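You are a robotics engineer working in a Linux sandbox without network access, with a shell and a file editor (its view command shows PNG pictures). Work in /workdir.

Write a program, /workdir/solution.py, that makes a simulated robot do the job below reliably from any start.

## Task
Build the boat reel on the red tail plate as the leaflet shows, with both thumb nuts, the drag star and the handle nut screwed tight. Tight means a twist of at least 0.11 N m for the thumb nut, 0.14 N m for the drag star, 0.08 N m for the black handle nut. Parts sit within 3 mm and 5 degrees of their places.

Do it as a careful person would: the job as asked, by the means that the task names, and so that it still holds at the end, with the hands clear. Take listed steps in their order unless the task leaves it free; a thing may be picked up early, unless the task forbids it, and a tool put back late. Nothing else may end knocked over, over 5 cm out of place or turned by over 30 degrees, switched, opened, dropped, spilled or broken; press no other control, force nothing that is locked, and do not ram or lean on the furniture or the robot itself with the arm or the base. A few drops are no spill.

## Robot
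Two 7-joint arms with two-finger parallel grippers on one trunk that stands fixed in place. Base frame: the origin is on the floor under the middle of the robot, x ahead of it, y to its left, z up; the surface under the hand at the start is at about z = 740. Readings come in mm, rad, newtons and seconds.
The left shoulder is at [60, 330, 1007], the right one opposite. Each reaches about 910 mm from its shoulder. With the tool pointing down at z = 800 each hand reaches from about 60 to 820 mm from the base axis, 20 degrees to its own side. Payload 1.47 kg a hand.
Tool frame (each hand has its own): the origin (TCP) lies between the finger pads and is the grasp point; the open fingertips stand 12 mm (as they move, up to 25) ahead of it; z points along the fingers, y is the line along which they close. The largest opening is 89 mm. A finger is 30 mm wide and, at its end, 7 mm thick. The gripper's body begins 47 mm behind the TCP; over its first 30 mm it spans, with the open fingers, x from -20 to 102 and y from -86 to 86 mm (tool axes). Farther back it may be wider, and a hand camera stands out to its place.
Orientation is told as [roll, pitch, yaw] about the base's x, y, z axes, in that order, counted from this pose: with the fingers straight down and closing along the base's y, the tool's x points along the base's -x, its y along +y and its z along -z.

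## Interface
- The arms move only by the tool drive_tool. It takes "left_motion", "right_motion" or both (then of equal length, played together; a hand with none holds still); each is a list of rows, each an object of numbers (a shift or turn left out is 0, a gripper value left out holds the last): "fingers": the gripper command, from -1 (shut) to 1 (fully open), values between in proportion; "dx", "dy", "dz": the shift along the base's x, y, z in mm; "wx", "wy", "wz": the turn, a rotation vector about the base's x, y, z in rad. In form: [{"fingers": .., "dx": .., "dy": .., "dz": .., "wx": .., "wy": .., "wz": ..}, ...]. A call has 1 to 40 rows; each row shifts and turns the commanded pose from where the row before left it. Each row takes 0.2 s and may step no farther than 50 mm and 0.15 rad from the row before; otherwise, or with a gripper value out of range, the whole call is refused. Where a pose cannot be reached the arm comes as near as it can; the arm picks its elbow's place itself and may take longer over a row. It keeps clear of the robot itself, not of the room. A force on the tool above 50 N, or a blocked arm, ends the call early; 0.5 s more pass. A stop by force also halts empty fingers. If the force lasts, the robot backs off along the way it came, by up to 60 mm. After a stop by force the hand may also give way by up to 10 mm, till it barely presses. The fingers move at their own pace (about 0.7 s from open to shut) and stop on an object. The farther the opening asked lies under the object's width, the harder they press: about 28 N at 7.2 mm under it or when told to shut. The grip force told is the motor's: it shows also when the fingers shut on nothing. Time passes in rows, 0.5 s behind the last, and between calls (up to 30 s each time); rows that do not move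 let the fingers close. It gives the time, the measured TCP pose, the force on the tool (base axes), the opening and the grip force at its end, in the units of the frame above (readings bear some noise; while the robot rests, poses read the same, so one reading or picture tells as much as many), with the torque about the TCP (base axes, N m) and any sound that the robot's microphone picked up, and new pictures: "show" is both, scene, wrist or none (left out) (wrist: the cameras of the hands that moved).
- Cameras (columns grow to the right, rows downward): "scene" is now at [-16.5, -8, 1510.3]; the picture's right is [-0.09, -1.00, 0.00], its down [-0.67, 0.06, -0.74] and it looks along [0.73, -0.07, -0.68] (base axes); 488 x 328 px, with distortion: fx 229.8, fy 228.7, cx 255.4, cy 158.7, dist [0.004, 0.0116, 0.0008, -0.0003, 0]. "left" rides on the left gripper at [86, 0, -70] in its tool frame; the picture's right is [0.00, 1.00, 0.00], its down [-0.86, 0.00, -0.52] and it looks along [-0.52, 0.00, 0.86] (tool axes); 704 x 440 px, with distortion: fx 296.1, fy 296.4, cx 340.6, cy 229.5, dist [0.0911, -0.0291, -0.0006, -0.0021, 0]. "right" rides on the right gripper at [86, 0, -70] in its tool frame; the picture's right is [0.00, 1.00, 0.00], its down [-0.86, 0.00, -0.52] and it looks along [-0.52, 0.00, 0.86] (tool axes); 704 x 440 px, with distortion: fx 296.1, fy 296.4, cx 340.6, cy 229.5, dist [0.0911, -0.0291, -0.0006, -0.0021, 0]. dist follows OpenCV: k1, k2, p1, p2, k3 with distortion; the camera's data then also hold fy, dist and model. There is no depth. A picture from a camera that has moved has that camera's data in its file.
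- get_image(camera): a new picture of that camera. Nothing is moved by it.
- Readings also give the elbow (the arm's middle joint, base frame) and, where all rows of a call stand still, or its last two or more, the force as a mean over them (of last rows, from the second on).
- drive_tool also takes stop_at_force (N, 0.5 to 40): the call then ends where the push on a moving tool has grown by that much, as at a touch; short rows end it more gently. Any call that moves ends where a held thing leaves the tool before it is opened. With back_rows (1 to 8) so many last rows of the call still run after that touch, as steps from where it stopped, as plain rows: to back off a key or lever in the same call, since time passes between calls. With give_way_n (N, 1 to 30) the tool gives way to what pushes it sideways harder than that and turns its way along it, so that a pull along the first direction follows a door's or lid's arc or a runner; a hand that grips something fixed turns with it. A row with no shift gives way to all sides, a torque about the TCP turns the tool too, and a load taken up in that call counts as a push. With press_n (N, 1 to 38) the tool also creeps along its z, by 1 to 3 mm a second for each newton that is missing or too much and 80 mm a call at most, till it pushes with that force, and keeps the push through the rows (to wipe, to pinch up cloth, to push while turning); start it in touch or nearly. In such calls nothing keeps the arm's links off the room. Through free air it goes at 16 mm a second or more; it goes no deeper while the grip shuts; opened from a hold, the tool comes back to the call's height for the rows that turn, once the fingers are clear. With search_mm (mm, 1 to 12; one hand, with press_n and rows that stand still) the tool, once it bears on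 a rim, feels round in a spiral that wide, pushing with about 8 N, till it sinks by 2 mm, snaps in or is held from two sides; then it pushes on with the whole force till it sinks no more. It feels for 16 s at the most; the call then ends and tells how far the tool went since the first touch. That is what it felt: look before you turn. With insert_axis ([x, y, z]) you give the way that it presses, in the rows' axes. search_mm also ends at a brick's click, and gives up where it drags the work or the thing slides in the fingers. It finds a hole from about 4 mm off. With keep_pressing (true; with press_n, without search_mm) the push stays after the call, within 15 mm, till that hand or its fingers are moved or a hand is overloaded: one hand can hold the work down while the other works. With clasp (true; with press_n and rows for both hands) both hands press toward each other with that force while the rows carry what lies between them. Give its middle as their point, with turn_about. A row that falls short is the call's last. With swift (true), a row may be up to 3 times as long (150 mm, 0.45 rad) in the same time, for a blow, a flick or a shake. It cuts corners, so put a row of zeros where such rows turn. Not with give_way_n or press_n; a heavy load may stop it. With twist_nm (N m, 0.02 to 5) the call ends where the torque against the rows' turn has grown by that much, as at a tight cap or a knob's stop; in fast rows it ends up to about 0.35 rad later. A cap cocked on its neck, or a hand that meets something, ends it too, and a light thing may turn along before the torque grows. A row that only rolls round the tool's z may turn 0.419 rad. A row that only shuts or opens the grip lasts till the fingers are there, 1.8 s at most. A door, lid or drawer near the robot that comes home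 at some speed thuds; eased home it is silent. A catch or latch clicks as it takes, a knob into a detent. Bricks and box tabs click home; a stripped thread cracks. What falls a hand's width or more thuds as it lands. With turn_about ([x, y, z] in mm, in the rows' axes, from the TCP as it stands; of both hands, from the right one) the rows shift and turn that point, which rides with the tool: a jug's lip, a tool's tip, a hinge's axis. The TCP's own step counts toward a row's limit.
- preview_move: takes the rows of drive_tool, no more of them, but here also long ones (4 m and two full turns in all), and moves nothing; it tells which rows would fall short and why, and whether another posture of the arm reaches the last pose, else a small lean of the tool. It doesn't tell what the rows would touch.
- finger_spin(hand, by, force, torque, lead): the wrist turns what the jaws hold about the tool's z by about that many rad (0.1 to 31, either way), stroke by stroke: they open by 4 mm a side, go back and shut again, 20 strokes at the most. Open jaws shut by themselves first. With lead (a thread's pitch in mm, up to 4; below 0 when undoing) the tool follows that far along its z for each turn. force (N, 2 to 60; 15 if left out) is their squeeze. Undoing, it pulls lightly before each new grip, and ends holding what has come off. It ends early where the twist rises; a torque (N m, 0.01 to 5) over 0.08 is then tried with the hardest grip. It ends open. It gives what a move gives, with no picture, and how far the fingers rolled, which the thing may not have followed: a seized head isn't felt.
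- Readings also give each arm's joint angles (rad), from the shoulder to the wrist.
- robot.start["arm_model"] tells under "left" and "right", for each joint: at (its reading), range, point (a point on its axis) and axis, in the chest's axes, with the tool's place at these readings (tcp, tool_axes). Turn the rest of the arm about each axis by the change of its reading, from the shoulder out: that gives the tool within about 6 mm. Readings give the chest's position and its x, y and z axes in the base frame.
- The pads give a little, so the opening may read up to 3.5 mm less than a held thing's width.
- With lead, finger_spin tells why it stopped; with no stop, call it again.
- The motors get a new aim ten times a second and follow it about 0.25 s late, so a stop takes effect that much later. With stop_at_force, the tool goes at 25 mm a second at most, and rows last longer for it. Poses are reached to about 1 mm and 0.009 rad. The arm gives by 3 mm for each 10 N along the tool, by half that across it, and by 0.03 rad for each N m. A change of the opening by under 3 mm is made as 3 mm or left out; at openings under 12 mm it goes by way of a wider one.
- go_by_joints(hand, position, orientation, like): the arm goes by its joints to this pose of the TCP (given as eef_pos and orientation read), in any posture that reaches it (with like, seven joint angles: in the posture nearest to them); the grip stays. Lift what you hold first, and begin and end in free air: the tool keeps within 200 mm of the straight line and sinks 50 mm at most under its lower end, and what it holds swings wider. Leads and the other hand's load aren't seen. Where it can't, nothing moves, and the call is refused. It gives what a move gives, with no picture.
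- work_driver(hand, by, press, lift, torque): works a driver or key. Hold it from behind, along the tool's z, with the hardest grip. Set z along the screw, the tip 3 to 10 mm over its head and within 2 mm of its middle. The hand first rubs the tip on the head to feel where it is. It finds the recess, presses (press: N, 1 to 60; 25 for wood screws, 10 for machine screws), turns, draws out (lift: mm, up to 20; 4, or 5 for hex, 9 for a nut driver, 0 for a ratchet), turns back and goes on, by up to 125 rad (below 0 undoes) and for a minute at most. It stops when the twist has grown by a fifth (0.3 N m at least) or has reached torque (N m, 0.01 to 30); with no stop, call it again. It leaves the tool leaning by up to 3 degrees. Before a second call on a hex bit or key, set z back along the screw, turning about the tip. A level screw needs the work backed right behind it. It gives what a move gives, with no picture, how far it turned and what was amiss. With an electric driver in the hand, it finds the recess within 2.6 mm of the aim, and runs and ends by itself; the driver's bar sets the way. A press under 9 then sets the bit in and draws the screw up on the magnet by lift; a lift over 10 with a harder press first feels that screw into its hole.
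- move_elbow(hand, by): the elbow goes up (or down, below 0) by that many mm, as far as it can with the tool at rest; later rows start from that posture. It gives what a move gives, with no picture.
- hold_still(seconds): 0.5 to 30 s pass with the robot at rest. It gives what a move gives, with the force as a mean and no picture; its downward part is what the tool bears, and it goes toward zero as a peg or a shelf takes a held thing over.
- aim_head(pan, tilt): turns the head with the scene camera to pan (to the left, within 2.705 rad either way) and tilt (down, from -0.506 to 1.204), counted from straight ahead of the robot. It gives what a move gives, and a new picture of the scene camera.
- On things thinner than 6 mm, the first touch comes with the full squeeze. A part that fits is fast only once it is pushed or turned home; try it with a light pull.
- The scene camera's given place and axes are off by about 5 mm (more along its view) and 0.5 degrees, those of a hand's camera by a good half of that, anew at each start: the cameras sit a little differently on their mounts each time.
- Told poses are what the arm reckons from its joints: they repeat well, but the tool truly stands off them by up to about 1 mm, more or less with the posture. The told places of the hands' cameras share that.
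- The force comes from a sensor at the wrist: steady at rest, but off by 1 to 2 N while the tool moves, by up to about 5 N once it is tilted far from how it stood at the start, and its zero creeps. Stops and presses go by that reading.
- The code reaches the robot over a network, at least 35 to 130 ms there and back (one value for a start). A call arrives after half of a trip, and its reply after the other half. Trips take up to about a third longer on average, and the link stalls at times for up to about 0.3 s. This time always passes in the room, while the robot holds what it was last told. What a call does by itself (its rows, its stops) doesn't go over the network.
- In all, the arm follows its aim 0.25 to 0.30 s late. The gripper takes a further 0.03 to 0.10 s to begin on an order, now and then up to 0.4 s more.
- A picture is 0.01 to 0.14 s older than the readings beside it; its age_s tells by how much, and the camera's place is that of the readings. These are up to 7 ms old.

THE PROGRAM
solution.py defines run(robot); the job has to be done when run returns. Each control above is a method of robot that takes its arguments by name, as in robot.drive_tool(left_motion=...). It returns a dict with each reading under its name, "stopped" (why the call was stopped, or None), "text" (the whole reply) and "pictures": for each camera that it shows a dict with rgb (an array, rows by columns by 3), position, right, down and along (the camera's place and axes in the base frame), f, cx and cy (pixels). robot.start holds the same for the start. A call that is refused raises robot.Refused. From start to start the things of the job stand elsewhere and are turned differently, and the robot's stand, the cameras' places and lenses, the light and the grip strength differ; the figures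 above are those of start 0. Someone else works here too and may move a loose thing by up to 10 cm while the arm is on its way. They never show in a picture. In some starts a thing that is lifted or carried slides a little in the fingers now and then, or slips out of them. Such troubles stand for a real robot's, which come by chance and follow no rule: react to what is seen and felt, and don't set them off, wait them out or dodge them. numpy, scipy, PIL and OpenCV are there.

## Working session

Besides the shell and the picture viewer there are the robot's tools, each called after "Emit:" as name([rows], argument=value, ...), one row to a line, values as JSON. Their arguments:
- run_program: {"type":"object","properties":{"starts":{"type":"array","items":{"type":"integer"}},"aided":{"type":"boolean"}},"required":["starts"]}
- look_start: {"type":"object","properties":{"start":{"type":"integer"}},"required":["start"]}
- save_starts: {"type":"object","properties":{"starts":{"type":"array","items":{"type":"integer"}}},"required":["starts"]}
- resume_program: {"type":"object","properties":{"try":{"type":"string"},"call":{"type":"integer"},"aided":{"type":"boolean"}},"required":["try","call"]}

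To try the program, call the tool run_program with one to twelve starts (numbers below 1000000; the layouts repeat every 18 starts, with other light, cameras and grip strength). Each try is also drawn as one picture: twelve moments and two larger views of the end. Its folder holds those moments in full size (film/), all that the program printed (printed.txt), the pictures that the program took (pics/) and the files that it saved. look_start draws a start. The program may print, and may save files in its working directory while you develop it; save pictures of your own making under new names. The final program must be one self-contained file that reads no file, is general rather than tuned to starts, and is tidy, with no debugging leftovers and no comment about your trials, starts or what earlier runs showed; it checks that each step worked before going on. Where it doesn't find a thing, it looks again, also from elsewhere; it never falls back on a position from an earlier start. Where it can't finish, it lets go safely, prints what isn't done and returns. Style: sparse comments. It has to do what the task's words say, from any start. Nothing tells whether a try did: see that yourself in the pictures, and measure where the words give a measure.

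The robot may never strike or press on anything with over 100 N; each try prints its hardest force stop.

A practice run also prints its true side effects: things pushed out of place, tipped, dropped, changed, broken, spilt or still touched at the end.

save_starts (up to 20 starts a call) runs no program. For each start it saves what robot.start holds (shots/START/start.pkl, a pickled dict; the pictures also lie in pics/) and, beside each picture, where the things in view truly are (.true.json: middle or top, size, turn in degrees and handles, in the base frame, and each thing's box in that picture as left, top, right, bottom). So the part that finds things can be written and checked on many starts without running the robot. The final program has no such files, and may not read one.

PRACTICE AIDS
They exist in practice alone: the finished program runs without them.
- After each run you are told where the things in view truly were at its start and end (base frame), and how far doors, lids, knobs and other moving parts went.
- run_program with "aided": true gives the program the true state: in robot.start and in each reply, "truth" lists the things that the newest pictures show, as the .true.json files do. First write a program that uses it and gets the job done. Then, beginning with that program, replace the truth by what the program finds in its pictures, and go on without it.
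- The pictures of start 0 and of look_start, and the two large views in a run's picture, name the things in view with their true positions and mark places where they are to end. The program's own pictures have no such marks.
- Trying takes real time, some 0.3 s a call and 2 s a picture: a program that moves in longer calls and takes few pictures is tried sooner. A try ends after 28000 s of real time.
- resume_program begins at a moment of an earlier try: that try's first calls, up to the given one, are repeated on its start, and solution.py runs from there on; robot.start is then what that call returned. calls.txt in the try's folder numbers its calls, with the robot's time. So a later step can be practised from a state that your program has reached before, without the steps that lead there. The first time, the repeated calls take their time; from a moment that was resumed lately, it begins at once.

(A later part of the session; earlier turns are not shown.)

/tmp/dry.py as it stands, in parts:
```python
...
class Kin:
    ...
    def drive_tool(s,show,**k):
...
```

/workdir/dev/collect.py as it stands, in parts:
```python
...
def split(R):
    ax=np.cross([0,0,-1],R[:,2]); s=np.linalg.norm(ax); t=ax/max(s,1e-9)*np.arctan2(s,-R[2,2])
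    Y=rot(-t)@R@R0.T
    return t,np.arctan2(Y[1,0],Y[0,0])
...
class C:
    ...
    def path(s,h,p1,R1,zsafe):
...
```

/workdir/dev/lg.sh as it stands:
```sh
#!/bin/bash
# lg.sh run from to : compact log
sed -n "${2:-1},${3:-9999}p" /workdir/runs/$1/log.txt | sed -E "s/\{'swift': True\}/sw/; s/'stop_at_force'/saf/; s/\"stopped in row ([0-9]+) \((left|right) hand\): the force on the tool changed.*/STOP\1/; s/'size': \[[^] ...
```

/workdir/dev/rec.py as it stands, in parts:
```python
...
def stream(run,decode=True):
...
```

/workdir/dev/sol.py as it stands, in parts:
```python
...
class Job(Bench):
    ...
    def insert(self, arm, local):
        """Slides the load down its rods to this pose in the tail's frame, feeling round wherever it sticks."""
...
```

View /workdir/v/crank_cw.png

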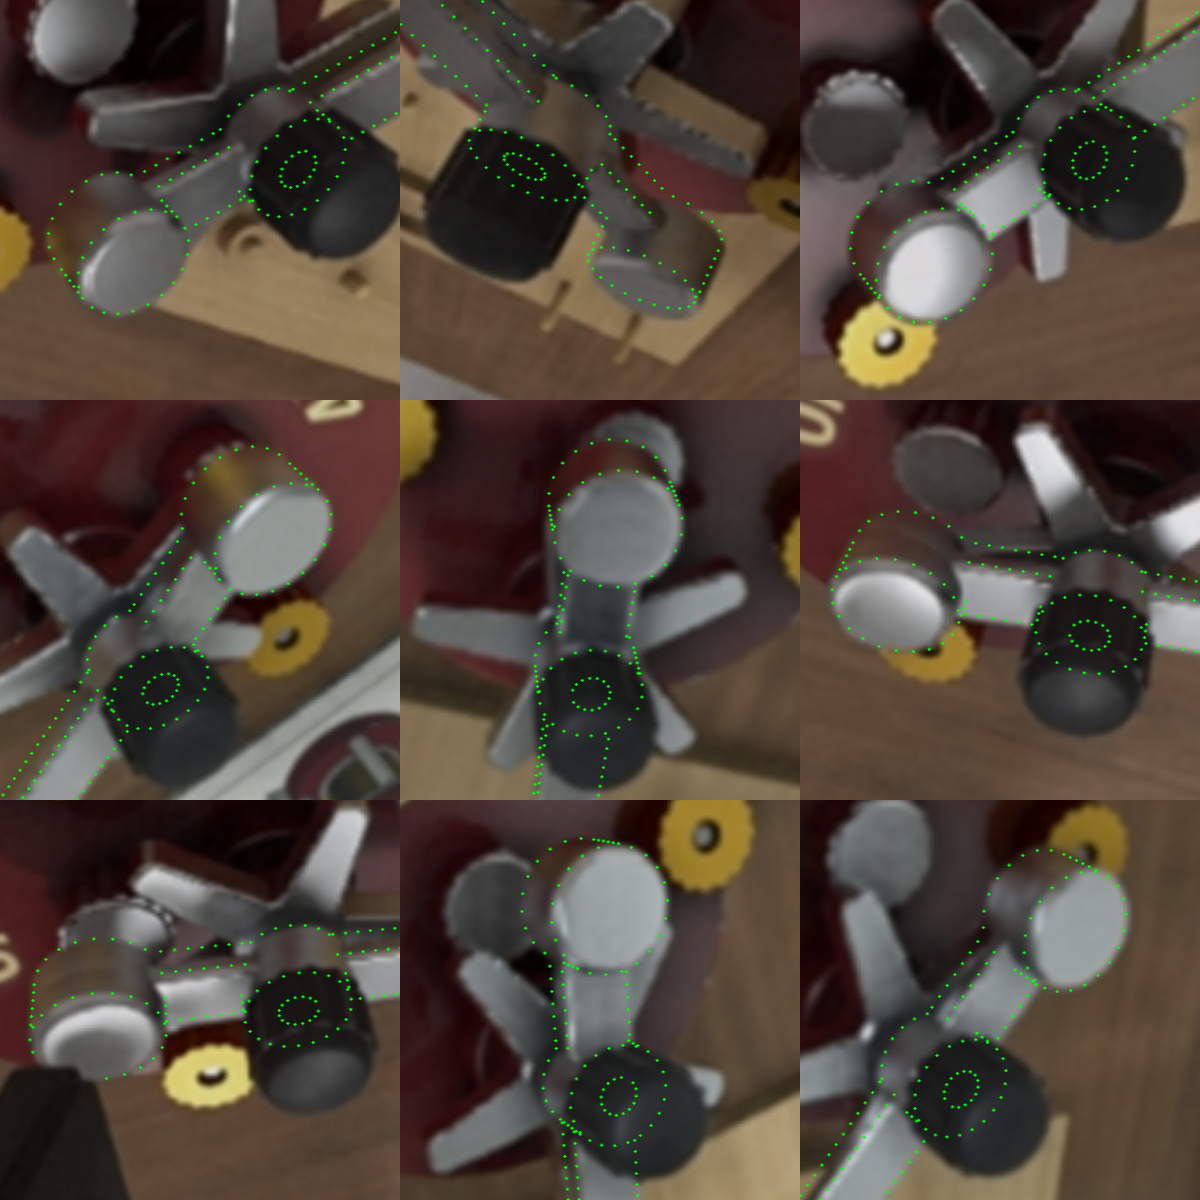

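```bash
cd /workdir; cat > /tmp/nt.py <<'EOF'
import sys,glob; sys.path.insert(0,'/workdir/dev')
from rec import stream
import numpy as np
TN={'thumb_nut':'thumb nut','drag_star':'drag star','handle_nut':'black handle nut'}
w=lambda a:(a+180)%360-180
want=sys.argv[2]
for d in sorted(glob.glob('runs/%s*'%sys.argv[1])):
    prev=None; out=[]
    for t,r in stream(d[5:],False):
        kw=r['call'][2]; h='left' if 'left_motion' in kw else 'right'
        if t!=want or h+'_motion' not in kw: continue
        p=np.array(r[h+'_eef_pos']); ts=[x for x in r['truth'] if x['name']==TN[t]]
        if not ts: continue
        x=min(ts,key=lambda x:np.linalg.norm(x['centre'][:2]-p[:2])); cur=(np.degrees(r[h+'_orientation'][2]),x['yaw']*(1 if x['tilt']<90 else 1),r[h+'_wrist_torque'][2])
        if 'twist_nm' in kw and (r['stopped'] or kw['twist_nm']>0.12):
            out.append('%s%.2f%s h%.1f n%d M%.2f'%(h[0],kw['twist_nm'],'S' if r['stopped'] else '-',w(cur[0]-prev[0]),w(cur[1]-prev[1]),cur[2]-prev[2]))
        prev=cur
    print(d[-2:],' | '.join(out[:12]))
EOF
python3 /tmp/nt.py 019 handle_nut; echo; python3 /tmp/nt.py 019 drag_star; echo;  python3 /tmp/nt.py 019 thumb_nut; grep -il crack runs/01[89]*/log.txt
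```

```text
19 r0.07S h-177.7 n-165 M-0.11 | r0.09S h-0.3 n-1 M-0.10 | r0.12S h-0.8 n0 M-0.08 | r0.09S h-1.3 n0 M-0.14 | r0.12S h-1.3 n-1 M-0.09 | r0.09S h-0.3 n1 M-0.02 | r0.12S h-0.8 n0 M-0.11 | r0.09S h-0.8 n1 M-0.14 | r0.12S h-1.7 n0 M-0.07 | r0.09S h-0.9 n0 M-0.13 | r0.12S h-0.9 n0 M-0.10 | r0.09S h-0.6 n0 M-0.09
24 r0.07S h-166.1 n-158 M-0.13 | r0.09S h-0.5 n2 M-0.12 | r0.12S h-0.5 n2 M-0.15 | r0.09S h-0.8 n2 M-0.13 | r0.12S h-0.9 n2 M-0.15
28 l0.07S h-150.3 n-142 M-0.11 | l0.09S h-0.8 n0 M-0.13 | l0.12S h-0.9 n0 M-0.12
29 r0.07S h-158.4 n-144 M-0.16 | r0.09S h-0.6 n2 M-0.12 | r0.12S h-3.4 n2 M-0.15
30 r0.07S h-151.8 n-140 M-0.01 | r0.09S h-12.3 n-11 M-0.01 | r0.12S h-4.0 n-2 M-0.02 | r0.09S h-0.8 n2 M-0.12 | r0.12S h-1.6 n2 M-0.01
31 r0.07S h-149.4 n-131 M-0.10 | r0.09S h-0.3 n2 M-0.02 | r0.12S h-9.1 n-5 M0.00
33 l0.07S h-168.9 n-169 M0.00 | l0.07S h-174.5 n-159 M-0.10 | l0.09S h-0.3 n2 M0.02 | l0.12S h-0.4 n2 M-0.06 | l0.09S h-0.9 n1 M-0.10 | l0.12S h-0.4 n2 M-0.08
34 r0.07S h-155.3 n-149 M-0.15 | r0.09S h-0.7 n2 M0.02 | r0.12S h-1.6 n0 M-0.13
43 r0.07S h-84.7 n-70 M-0.12 | r0.09S h-0.2 n2 M-0.01 | r0.12S h-95.6 n-93 M-0.16 | r0.12S h-0.8 n1 M-0.16 | r0.09S h-1.0 n0 M-0.13 | r0.12S h-1.4 n-1 M-0.13
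44 l0.07S h174.3 n-166 M-0.08 | l0.09S h-0.5 n2 M-0.01 | l0.12S h-0.7 n2 M0.01 | l0.09S h-0.5 n3 M-0.15 | l0.12S h-1.3 n1 M-0.15 | r0.09S h-0.4 n1 M-0.02 | r0.12S h-40.3 n-37 M-0.14 | r0.12S h-1.5 n2 M-0.12 | l0.09S h-0.9 n1 M-0.14 | l0.12S h-0.8 n2 M-0.16 | r0.09S h-1.5 n2 M-0.16 | r0.12S h-1.6 n1 M-0.18

19 r0.15- h-113.5 n-114 M0.05 | r0.15S h-24.0 n-24 M-0.14 | r0.15S h-1.1 n-1 M-0.09 | r0.20S h-4.0 n-3 M-0.13
24 r0.15S h-111.0 n-111 M-0.10 | r0.15S h-2.1 n-2 M-0.16 | r0.20S h-3.7 n-3 M-0.16
28 r0.15- h-113.7 n-114 M0.02 | r0.15S h-20.3 n-20 M-0.14 | r0.15S h-2.1 n-2 M-0.16 | r0.20S h-3.8 n-3 M-0.17
29 r0.07S h-113.3 n-113 M0.01 | r0.15- h-102.4 n-103 M0.02 | r0.15- h-113.5 n-113 M0.02 | r0.15S h-23.4 n-23 M-0.16 | r0.15S h-1.1 n-1 M-0.16 | r0.20S h-4.1 n-4 M-0.20
30 r0.15- h-113.6 n-114 M0.03 | r0.15S h-22.0 n-21 M-0.21 | r0.15S h-1.1 n-2 M-0.13 | r0.20S h-2.6 n-2 M-0.22
31 r0.15- h-113.0 n-113 M0.04 | r0.15S h-33.3 n-33 M-0.08 | r0.15S h-1.4 n-1 M-0.16 | r0.20S h-3.0 n-3 M-0.12
33 l0.15S h-105.6 n-106 M-0.12 | l0.15S h-1.7 n-1 M-0.15 | l0.20S h-4.5 n-5 M-0.17
34 r0.07S h152.0 n152 M-0.02 | r0.15- h-112.8 n-113 M0.00 | r0.15- h-110.5 n-111 M0.00 | r0.15- h-113.4 n-114 M0.07 | r0.15S h-14.6 n-14 M-0.13 | r0.15S h-0.7 n-2 M-0.17 | r0.20S h-1.9 n-2 M-0.17
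43 r0.15S h-110.1 n-110 M-0.16 | r0.15S h-1.1 n-1 M-0.14 | r0.20S h-3.7 n-4 M-0.16
44 r0.15- h-113.5 n-114 M0.14 | r0.15S h-19.5 n-15 M-0.39 | r0.15S h-0.6 n1 M-0.21 | r0.20S h-1.7 n1 M-0.12

19 r0.12S h-79.3 n-77 M-0.07 | r0.12S h-2.1 n0 M-0.06 | r0.15S h-17.5 n-3 M-0.03 | r0.12S h-20.1 n-16 M-0.10 | r0.12S h-4.1 n-3 M-0.08 | r0.15S h-3.8 n-3 M-0.06
24 r0.12S h-109.5 n-110 M-0.06 | r0.12S h-6.8 n-6 M-0.10 | r0.15S h-4.6 n-4 M-0.02 | r0.12S h-67.3 n-67 M-0.09 | r0.12S h-6.6 n-7 M-0.11 | r0.15S h-17.0 n-5 M-0.09
28 r0.12S h-63.9 n-64 M-0.05 | r0.12S h-4.5 n-6 M-0.05 | r0.15S h-26.3 n-9 M-0.04 | r0.15S h-16.4 n-13 M-0.07 | r0.12S h-28.3 n-10 M-0.07 | r0.12S h-2.0 n0 M-0.08 | r0.15S h-28.5 n-10 M-0.05 | r0.15S h-1.8 n-3 M-0.07
29 r0.12S h-69.9 n-70 M-0.09 | r0.12S h-10.3 n-2 M-0.06 | r0.15S h-4.9 n-3 M-0.05 | r0.12S h-8.3 n-7 M-0.08 | r0.15S h-25.8 n-21 M-0.09 | r0.15S h-2.0 n-1 M-0.03
30 r0.12S h-49.9 n-50 M-0.04 | r0.12S h-5.2 n-5 M-0.05 | r0.15S h-4.3 n-4 M-0.07 | r0.12S h-55.7 n-55 M-0.06 | r0.12S h-5.8 n-6 M-0.06 | r0.15S h-6.2 n-7 M-0.09
31 r0.12S h-67.4 n-64 M-0.06 | r0.12S h-2.7 n-3 M-0.03 | r0.15S h-14.3 n-14 M0.01 | r0.12S h-33.6 n-34 M-0.06 | r0.12S h-1.4 n-3 M-0.02 | r0.15S h-4.9 n-5 M-0.10
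33 l0.12S h-70.6 n-67 M-0.05 | l0.12S h-9.8 n-9 M-0.10 | l0.15S h-11.0 n-10 M-0.06 | r0.12S h-16.0 n-7 M-0.12 | r0.15S h-7.2 n-7 M0.08
34 l0.12S h-73.2 n-72 M-0.05 | l0.12S h-12.9 n-1 M-0.05 | l0.15S h-29.7 n-11 M-0.01 | l0.15S h-5.0 n-3 M-0.03 | l0.12S h-46.5 n-37 M-0.06 | l0.12S h-2.0 n-2 M-0.02 | l0.15S h-24.6 n-6 M-0.02 | l0.15S h-12.8 n-1 M0.01
43 r0.12S h-78.7 n-75 M-0.04 | r0.12S h-6.6 n-6 M-0.05 | r0.15S h-21.1 n-14 M-0.13 | r0.15S h-2.8 n-3 M-0.05 | r0.12S h-6.1 n-6 M-0.05 | r0.15S h-10.1 n-10 M-0.07
44 l0.12S h-57.0 n-50 M-0.06 | l0.12S h-3.3 n-2 M-0.04 | l0.15S h-5.8 n-5 M-0.05 | l0.12S h-24.7 n-24 M-0.09 | l0.12S h-3.3 n-3 M-0.11 | l0.15S h-18.0 n-3 M-0.08
```

```bash
cd /workdir; cat dev/xp.py; dev/lg.sh 019_start31 1 9999 150 | tail -22
```

```text
import numpy as np, pickle, os, time
from scipy.spatial.transform import Rotation as Rot
R0=np.diag([-1.,1,-1])
def ori(pitch=0,yaw=0,roll=0):
    return Rot.from_euler('xyz',[roll,pitch,yaw]).as_matrix()@R0
class X:
    def __init__(s,robot):
        s.robot=robot; s.r=robot.start; s.log=[('start',robot.start)]
    def pose(s,h):
        return np.array(s.r[h+'_eef_pos']), Rot.from_euler('xyz',s.r[h+'_orientation']).as_matrix()@R0
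    def call(s,name,tag='',**k):
        t=time.time()
        r=getattr(s.robot,name)(**k)
        if 'left_eef_pos' in r: s.r=r
        s.log.append((tag,r))
        h=k.get('hand') or ('left' if 'left_motion' in k else 'right')
        extra=[l for l in r['text'].split('\n') if not l.startswith(('t:','left_','right_','chest','head','left joints','right joints'))]
        if 'left_eef_pos' in r:
            print(len(s.log)-1,tag,name,'t',r['t'],'rt %.1f'%(time.time()-t),h,r[h+'_eef_pos'],r[h+'_orientation'],'F',r[h+'_wrist_force'],r[h+'_wrist_torque'],'w',r[h+'_gripper_width'],r[h+'_gripper_force'],extra)
        else: print(name,r['text'])
        return r
    def move(s,h,p,R=None,f=None,tag='',step=45,wait=0,**k):
        p0,Ra=s.pose(h)
        if R is None: R=Ra
        d=np.array(p)-p0; w=Rot.from_matrix(R@Ra.T).as_rotvec()
        n=int(max(1,np.ceil(np.linalg.norm(d)/step),np.ceil(np.linalg.norm(w)/0.14)))
        rows=[dict(dx=d[0]/n,dy=d[1]/n,dz=d[2]/n,wx=w[0]/n,wy=w[1]/n,wz=w[2]/n) for i in range(n)]+[{} for i in range(wait)]
        if f is not None: rows[0]['fingers']=f
        return s.call('drive_tool',tag,**{h+'_motion':rows},**k)
    def rows(s,h,rows,tag='',**k):
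        return s.call('drive_tool',tag,**{h+'_motion':rows},**k)
    def pic(s,c,tag=''):
        return s.call('get_image',tag,camera=c)
    def save(s): pickle.dump(s.log,open('log.pkl','wb'))
539 1266.7 handle_nut   r[590.2 -72.4 898.9|0 0 -1.042] F[0.0 -0.4 0.1] M[0.03 -0.01 0.01] w18.4 g28 
540 1269.6 handle_nut  {'swift': True, 'twist_nm': 0.07} r[589.9 -71.9 898.6|0 0 2.634] F[-0.4 -0.4 0.5] M[-0.01 0.01 -0.09] w18.1 g28 ['stopped in ro
# stroke 2.61/3.93 0.28 0.07 STOP 589.8 -72.0 F -0.4 -0.4 0.5
541 1270.7 handle_nut   r[589.9 -71.9 898.6|0 0 2.642] F[0.0 -0.1 0.0] M[-0.01 -0.03 0.01] w27.3 g0 
542 1271.9 handle_nut  sw r[589.6 -71.9 897.4|0 0 2.642] F[0.0 -0.1 0.1] M[-0.01 -0.02 0.01] w27.3 g0 
543 1272.9 handle_nut   r[589.6 -71.9 897.5|0 0 2.642] F[0.0 -0.1 0.2] M[0.00 -0.02 0.02] w18.1 g28 
544 1273.8 handle_nut  {'swift': False, 'twist_nm': 0.09} r[589.5 -71.9 897.5|0 0 2.637] F[-0.1 0.0 0.2] M[-0.02 -0.01 0.00] w18.1 g28 ['stopped in ro
# stroke 0.01/1.32 0.05 0.09 STOP 589.8 -72.0 F -0.1 0.0 0.2
545 1274.9 handle_nut   r[589.5 -71.9 897.5|0 0 2.637] F[0.0 -0.1 0.0] M[-0.02 -0.02 0.01] w27.3 g0 
546 1276.1 handle_nut  sw r[589.5 -71.9 897.5|0 0 2.637] F[0.0 -0.2 0.2] M[0.00 -0.01 0.01] w27.3 g0 
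547 1277.2 handle_nut   r[589.5 -71.9 897.5|0 0 2.629] F[-0.1 -0.1 0.1] M[-0.01 -0.04 0.00] w18.1 g28 
548 1278.7 handle_nut  {'swift': False, 'twist_nm': 0.12} r[589.5 -71.8 897.5|0 0 2.471] F[-0.2 0.0 0.0] M[0.02 0.01 0.00] w18.4 g28 ['stopped in row 
# stroke 0.16/1.31 0.05 0.12 STOP 589.8 -72.0 F -0.2 0.0 0.0
549 1279.8 handle_nut   r[589.5 -71.8 897.5|0 0 2.471] F[0.0 -0.2 -0.1] M[0.01 -0.02 0.02] w26.7 g0 
550 1281.4 handle_nut   r[589.4 -71.9 925.8|0 0 2.471] F[0.1 0.0 -0.3] M[-0.02 -0.01 0.01] w26.7 g0 
# SCREWED True [589.7 -70.9 876.3] t0 y142 TRUE d[0.3 -2.1 7.7] t0 y158 z876
551 1284.7 handle_nut  sw r[579.6 -46.8 938.9|-0.042 -0.270 -1.351] F[0.1 -0.7 0.1] M[0.09 0.03 0.00] w88.8 g0 
552 1289.4 handle_nut  sw r[556.9 -111.5 911.9|-0.061 -0.571 1.587] F[0.3 -0.3 -0.3] M[-0.01 -0.02 0.04] w88.8 g0 
# REEL [589.6 -48.1 751.9] y0.1 TRUE 590 -49 y-1 z752
# CRANK -0.7 5s [578.4 -71.0 874.6] t0 y-1 TRUE d[0.6 -1.0 1.4] t2 y0 z857 [589.6 -48.1 751.9] y0.1 TRUE 590 -49 y-1 z752
553 1295.5 handle_nut  sw r[539.2 -459.6 979.5|0 0 3.138] F[0.0 -0.1 0.0] M[-0.01 -0.02 0.01] w88.8 g0 
# END cpu 78
```

```bash
cd /workdir; cat > solution.py <<'EOF'
import numpy as np
def run(robot):
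    out=open('exp.txt','w'); h='right'
    def show(r,tag):
        g=lambda n:next((x['yaw'] for x in r['truth'] if x['name']==n),999)
        x=[l for l in r['text'].split('\n') if l and not l.startswith(('t:','left_','right_','chest','head','left joints','right joints'))]
        print(tag,'h%.1f'%(np.degrees(r[h+'_orientation'][2])%360),'z%.1f'%r[h+'_eef_pos'][2],'n%d c%d'%(g('black handle nut'),g('crank handle')),'M%.2f'%r[h+'_wrist_torque'][2],'w%.1f'%r[h+'_gripper_width'],x or '',file=out,flush=True)
    def d(rows,tag,**k): r=robot.drive_tool(right_motion=rows,show=k.pop('show','none'),**k); show(r,tag); return r
    def regrip(): d([dict(fingers=-0.4)],'open'); d([dict(fingers=-1)],'shut')
    def loosen(tag):
        for i in range(10): d([dict(wz=0.02)],tag)
        for i in range(3): d([dict(wz=0.1)],tag)
    d([dict(dz=3.5)],'up',show='wrist'); d([dict(fingers=-1)],'shut')
    loosen('A ccw')
    for i in range(30): d([dict(wz=-0.035)],'B cw')
    regrip(); loosen('C ccw')
    d([dict(wz=-0.05)]*14,'D cw plain'); regrip()
    d([dict(wz=-0.05)]*10,'E twist',twist_nm=0.12); regrip(); loosen('E ccw')
    d([dict(wz=-0.05)]*14,'F twist',twist_nm=0.09); regrip()
    d([dict(wz=-0.05)]*3,'F plain'); regrip(); loosen('F ccw')
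    d([dict(wz=-0.05)]*6,'G cw'); d([dict(fingers=-0.4)],'open')
    r=robot.finger_spin(hand=h,by=1.5,torque=0.12,lead=1.0); show(r,'G spin'); print(r['text'][-600:],file=out)
    d([dict(fingers=-1)],'shut'); loosen('G ccw')
EOF
```

```text
(no output)
```

Emit:
resume_program(try="019_start31", call=549, aided=true)

```text
start 31: the program ran to its end; ended at 1397 s after 115 calls; force stops 0; side effects: boat dome is still touched; picture: runs/020_start31/film.png
truly, at the start (base frame, mm): yellow spool middle [599.0, 66.0, 773.0], turned 90.0 degrees; frame pillar middle [466.0, 107.0, 762.0], turned -180.0 degrees; frame pillar middle [481.0, -99.0, 762.0], turned 10.0 degrees; reel foot middle [490.0, 35.0, 748.0], turned -78.0 degrees; bridge plate middle [662.0, 265.0, 794.0], turned -89.0 degrees; steel pinion middle [744.0, 22.0, 746.0], turned 134.0 degrees; brass main gear middle [456.0, 243.0, 744.0], turned -5.0 degrees; black drag washer middle [542.0, -190.0, 760.0], turned -90.0 degrees; brass spacer middle [469.0, -259.0, 750.0], turned -146.0 degrees; red side cover middle [654.0, -217.0, 767.0], turned -90.0 degrees; crank handle middle [645.0, -395.0, 769.0], turned -90.0 degrees; thumb nut middle [464.0, -322.0, 745.0], turned 162.0 degrees; thumb nut middle [811.0, -329.0, 745.0], turned -176.0 degrees; drag star middle [675.0, -333.0, 756.0], turned 11.0 degrees; black handle nut middle [625.0, -499.0, 748.0], turned 57.0 degrees; frame board middle [618.0, 189.0, 758.0], turned -89.0 degrees
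truly, at the end (base frame, mm): yellow spool middle [590.0, -49.0, 787.0], turned 106.0 degrees; frame pillar middle [629.0, -50.0, 788.0], turned 95.0 degrees; frame pillar middle [551.0, -50.0, 788.0], turned 31.0 degrees; reel foot middle [591.0, -12.0, 788.0], turned -90.0 degrees; bridge plate middle [591.0, -49.0, 844.0], turned -91.0 degrees; steel pinion middle [590.0, -49.0, 820.0], turned 107.0 degrees; brass main gear middle [590.0, -72.0, 818.0], turned -48.0 degrees; black drag washer middle [590.0, -72.0, 824.0], turned -114.0 degrees; brass spacer middle [590.0, -72.0, 836.0], turned -118.0 degrees; red side cover middle [591.0, -49.0, 829.0], turned -91.0 degrees; crank handle middle [579.0, -73.0, 876.0], turned -89.0 degrees; thumb nut middle [629.0, -50.0, 839.0], turned -162.0 degrees; thumb nut middle [551.0, -49.0, 839.0], turned -113.0 degrees; drag star middle [590.0, -70.0, 851.0], turned 109.0 degrees; black handle nut middle [590.0, -72.0, 877.0], turned -133.0 degrees; tail plate middle [590.0, -55.0, 797.0], turned -91.0 degrees
```

```bash
cd /workdir; cat runs/020*/exp.txt | cut -c1-260 | awk '{ if ($1" "$2==p) printf " | %s", substr($0,length(p)+2); else printf "\n%s", $0; p=$1" "$2 }' | sed -E 's/ z[0-9.]+//g; s/ w1[0-9.]+ //g'
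```

```text
up h141.6 n-155 c-90 M0.01 w26.7 
shut h141.6 n-155 c-90 M0.01
A ccw h142.8 n-154 c-90 M0.01 | h143.8 n-153 c-90 M-0.01 | h145.2 n-152 c-90 M-0.01 | h146.3 n-151 c-90 M0.02 | h147.2 n-150 c-90 M-0.01 | h148.5 n-148 c-90 M0.01 | h149.7 n-147 c-90 M0.00 | h150.7 n-146 c-90 M0.00 | h151.9 n-145 c-90 M0.01 | h152.9 n-144 c-90 M0.00 | h159.0 n-138 c-90 M-0.01 | h164.5 n-133 c-90 M0.01 | h170.5 n-126 c-90 M0.00
B cw h168.2 n-129 c-90 M0.02 | h166.5 n-130 c-90 M0.03 | h164.2 n-133 c-90 M0.02 | h162.2 n-135 c-90 M0.03 | h160.2 n-137 c-90 M0.02 | h158.2 n-139 c-90 M0.02 | h156.5 n-140 c-90 M0.02 | h154.3 n-143 c-90 M0.03 | h152.3 n-145 c-90 M0.03 | h150.4 n-147 c-90 M0.03 | h148.3 n-149 c-90 M0.02 | h146.2 n-151 c-90 M0.03 | h144.2 n-153 c-90 M0.03 | h142.2 n-155 c-90 M0.03 | h140.2 n-157 c-90 M0.03 | h138.2 n-159 c-91 M0.03 | h136.5 n-161 c-91 M0.02 | h134.2 n-163 c-91 M0.03 | h132.6 n-164 c-91 M0.22 | h130.4 n-164 c-91 M0.22 | h128.6 n-164 c-91 M0.21 | h126.4 n-164 c-91 M0.21 | h124.5 n-164 c-91 M0.20 | h122.4 n-164 c-91 M0.17 | h120.5 n-164 c-91 M0.18 | h118.7 n-164 c-91 M0.20 | h116.6 n-164 c-91 M0.24 | h114.5 n-164 c-91 M0.25 | h112.6 n-164 c-91 M0.26 | h110.7 n-164 c-91 M0.23
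open h110.2 n-164 c-91 M0.01 w27.3 
shut h110.2 n-164 c-91 M0.01
C ccw h111.0 n-164 c-91 M-0.12 | h112.3 n-162 c-91 M-0.14 | h113.1 n-162 c-90 M-0.12 | h114.4 n-161 c-90 M-0.11 | h116.0 n-159 c-90 M0.00 | h116.9 n-158 c-90 M-0.01 | h118.0 n-157 c-90 M0.01 | h118.9 n-156 c-90 M0.00 | h120.2 n-155 c-90 M0.00 | h121.4 n-154 c-90 M0.00 | h127.4 n-148 c-90 M0.01 | h133.0 n-142 c-90 M0.01 | h138.8 n-136 c-90 M0.02
D cw plain h99.0 n-167 c-90 M0.16
open h98.5 n-167 c-90 M0.01 w27.3 
shut h99.0 n-167 c-90 M0.01
E twist h97.9 n-165 c-90 M-0.13['stopped in row 2 (right hand): the torque grew by the amount asked; the commanded pose is now the measured one']
open h97.9 n-165 c-90 M0.01 w27.3 
shut h97.9 n-165 c-90 M0.02
E ccw h98.9 n-164 c-90 M-0.13 | h100.1 n-163 c-90 M-0.14 | h101.4 n-162 c-90 M-0.13 | h102.3 n-161 c-90 M-0.14 | h103.6 n-159 c-90 M-0.14 | h104.6 n-158 c-90 M-0.14 | h106.0 n-157 c-89 M-0.01 | h107.0 n-156 c-89 M0.01 | h108.3 n-155 c-89 M0.01 | h109.5 n-154 c-89 M0.00 | h115.5 n-148 c-89 M0.01 | h120.8 n-142 c-89 M0.00 | h126.8 n-136 c-89 M0.01
F twist h94.9 n-164 c-89 M-0.14['stopped in row 13 (right hand): the torque grew by the amount asked; the commanded pose is now the measured one']
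open h95.4 n-164 c-89 M0.01 w27.3 
shut h95.4 n-164 c-89 M0.02
F plain h87.2 n-165 c-90 M0.23
open h86.6 n-165 c-90 M0.02 w26.7 
shut h86.6 n-165 c-90 M0.02
F ccw h87.5 n-164 c-90 M-0.13 | h88.8 n-163 c-90 M0.00 | h89.8 n-162 c-90 M-0.14 | h91.0 n-161 c-90 M-0.13 | h92.1 n-160 c-89 M-0.14 | h93.3 n-158 c-89 M-0.12 | h94.4 n-157 c-89 M-0.01 | h95.6 n-156 c-89 M0.01 | h96.9 n-155 c-89 M0.00 | h98.1 n-154 c-89 M0.00 | h104.0 n-148 c-89 M0.02 | h109.3 n-142 c-89 M0.01 | h115.3 n-136 c-89 M0.02
G cw h98.2 n-154 c-89 M0.01
open h98.2 n-154 c-89 M0.02 w26.7 
G spin h80.0 n-162 c-89 M0.02 w28.1 ['fingers rolled: 0.192', 'strokes: 2', 'stopped: the twist at the wrist rose to the torque asked for']
 [136.0, 345.2, 1294.0]
right_eef_pos: [590.5, -71.7, 901.0]
right_orientation: [-0.005, -0.006, 1.396]
right_wrist_force: [0.1, -0.2, -0.2]
right_mean force: [0.19, -0.11, -0.16]
right_wrist_torque: [0.0, 0.0, 0.02]
right_gripper_width: 28.1
right_gripper_force: 0.0
right_joint angles: [0.625, 0.463, -0.208, 1.627, 0.108, 1.056, 2.129]
right_elbow: [210.1, -236.1, 1245.9]
chest position: [-0.1, 0.1, 1006.9]
chest axes: [[1.0, 0.0, 0.0], [0.0, 1.0, 0.0], [0.0, 0.0, 1.0]]
head pan, tilt: [-0.14, 0.866]
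fingers rolled: 0.192
strokes: 2
stopped: the twist at the wrist rose to the torque asked for
shut h80.0 n-162 c-89 M0.02
G ccw h80.8 n-161 c-89 M-0.13 | h82.1 n-160 c-89 M-0.13 | h82.9 n-159 c-89 M-0.14 | h84.3 n-158 c-89 M-0.13 | h85.3 n-157 c-89 M-0.14 | h86.5 n-156 c-89 M0.00 | h87.8 n-154 c-89 M0.01 | h89.0 n-153 c-89 M0.00 | h90.0 n-152 c-89 M0.00 | h91.2 n-151 c-89 M0.00 | h97.2 n-145 c-89 M0.01 | h102.7 n-139 c-89 M0.02 | h108.6 n-133 c-89 M0.02
```

```bash
cd /workdir; ls; wc -l src/*
```

```text
alltrue.txt
dev
pics
runs
shots
solution.py
src
start0
v
  208 src/a_geometry.py
  106 src/b_models.py
  207 src/c_vision.py
  225 src/d_finding.py
  172 src/e_arms.py
  253 src/f_plans.py
  209 src/g_bench.py
  343 src/h_job.py
 1723 total
```

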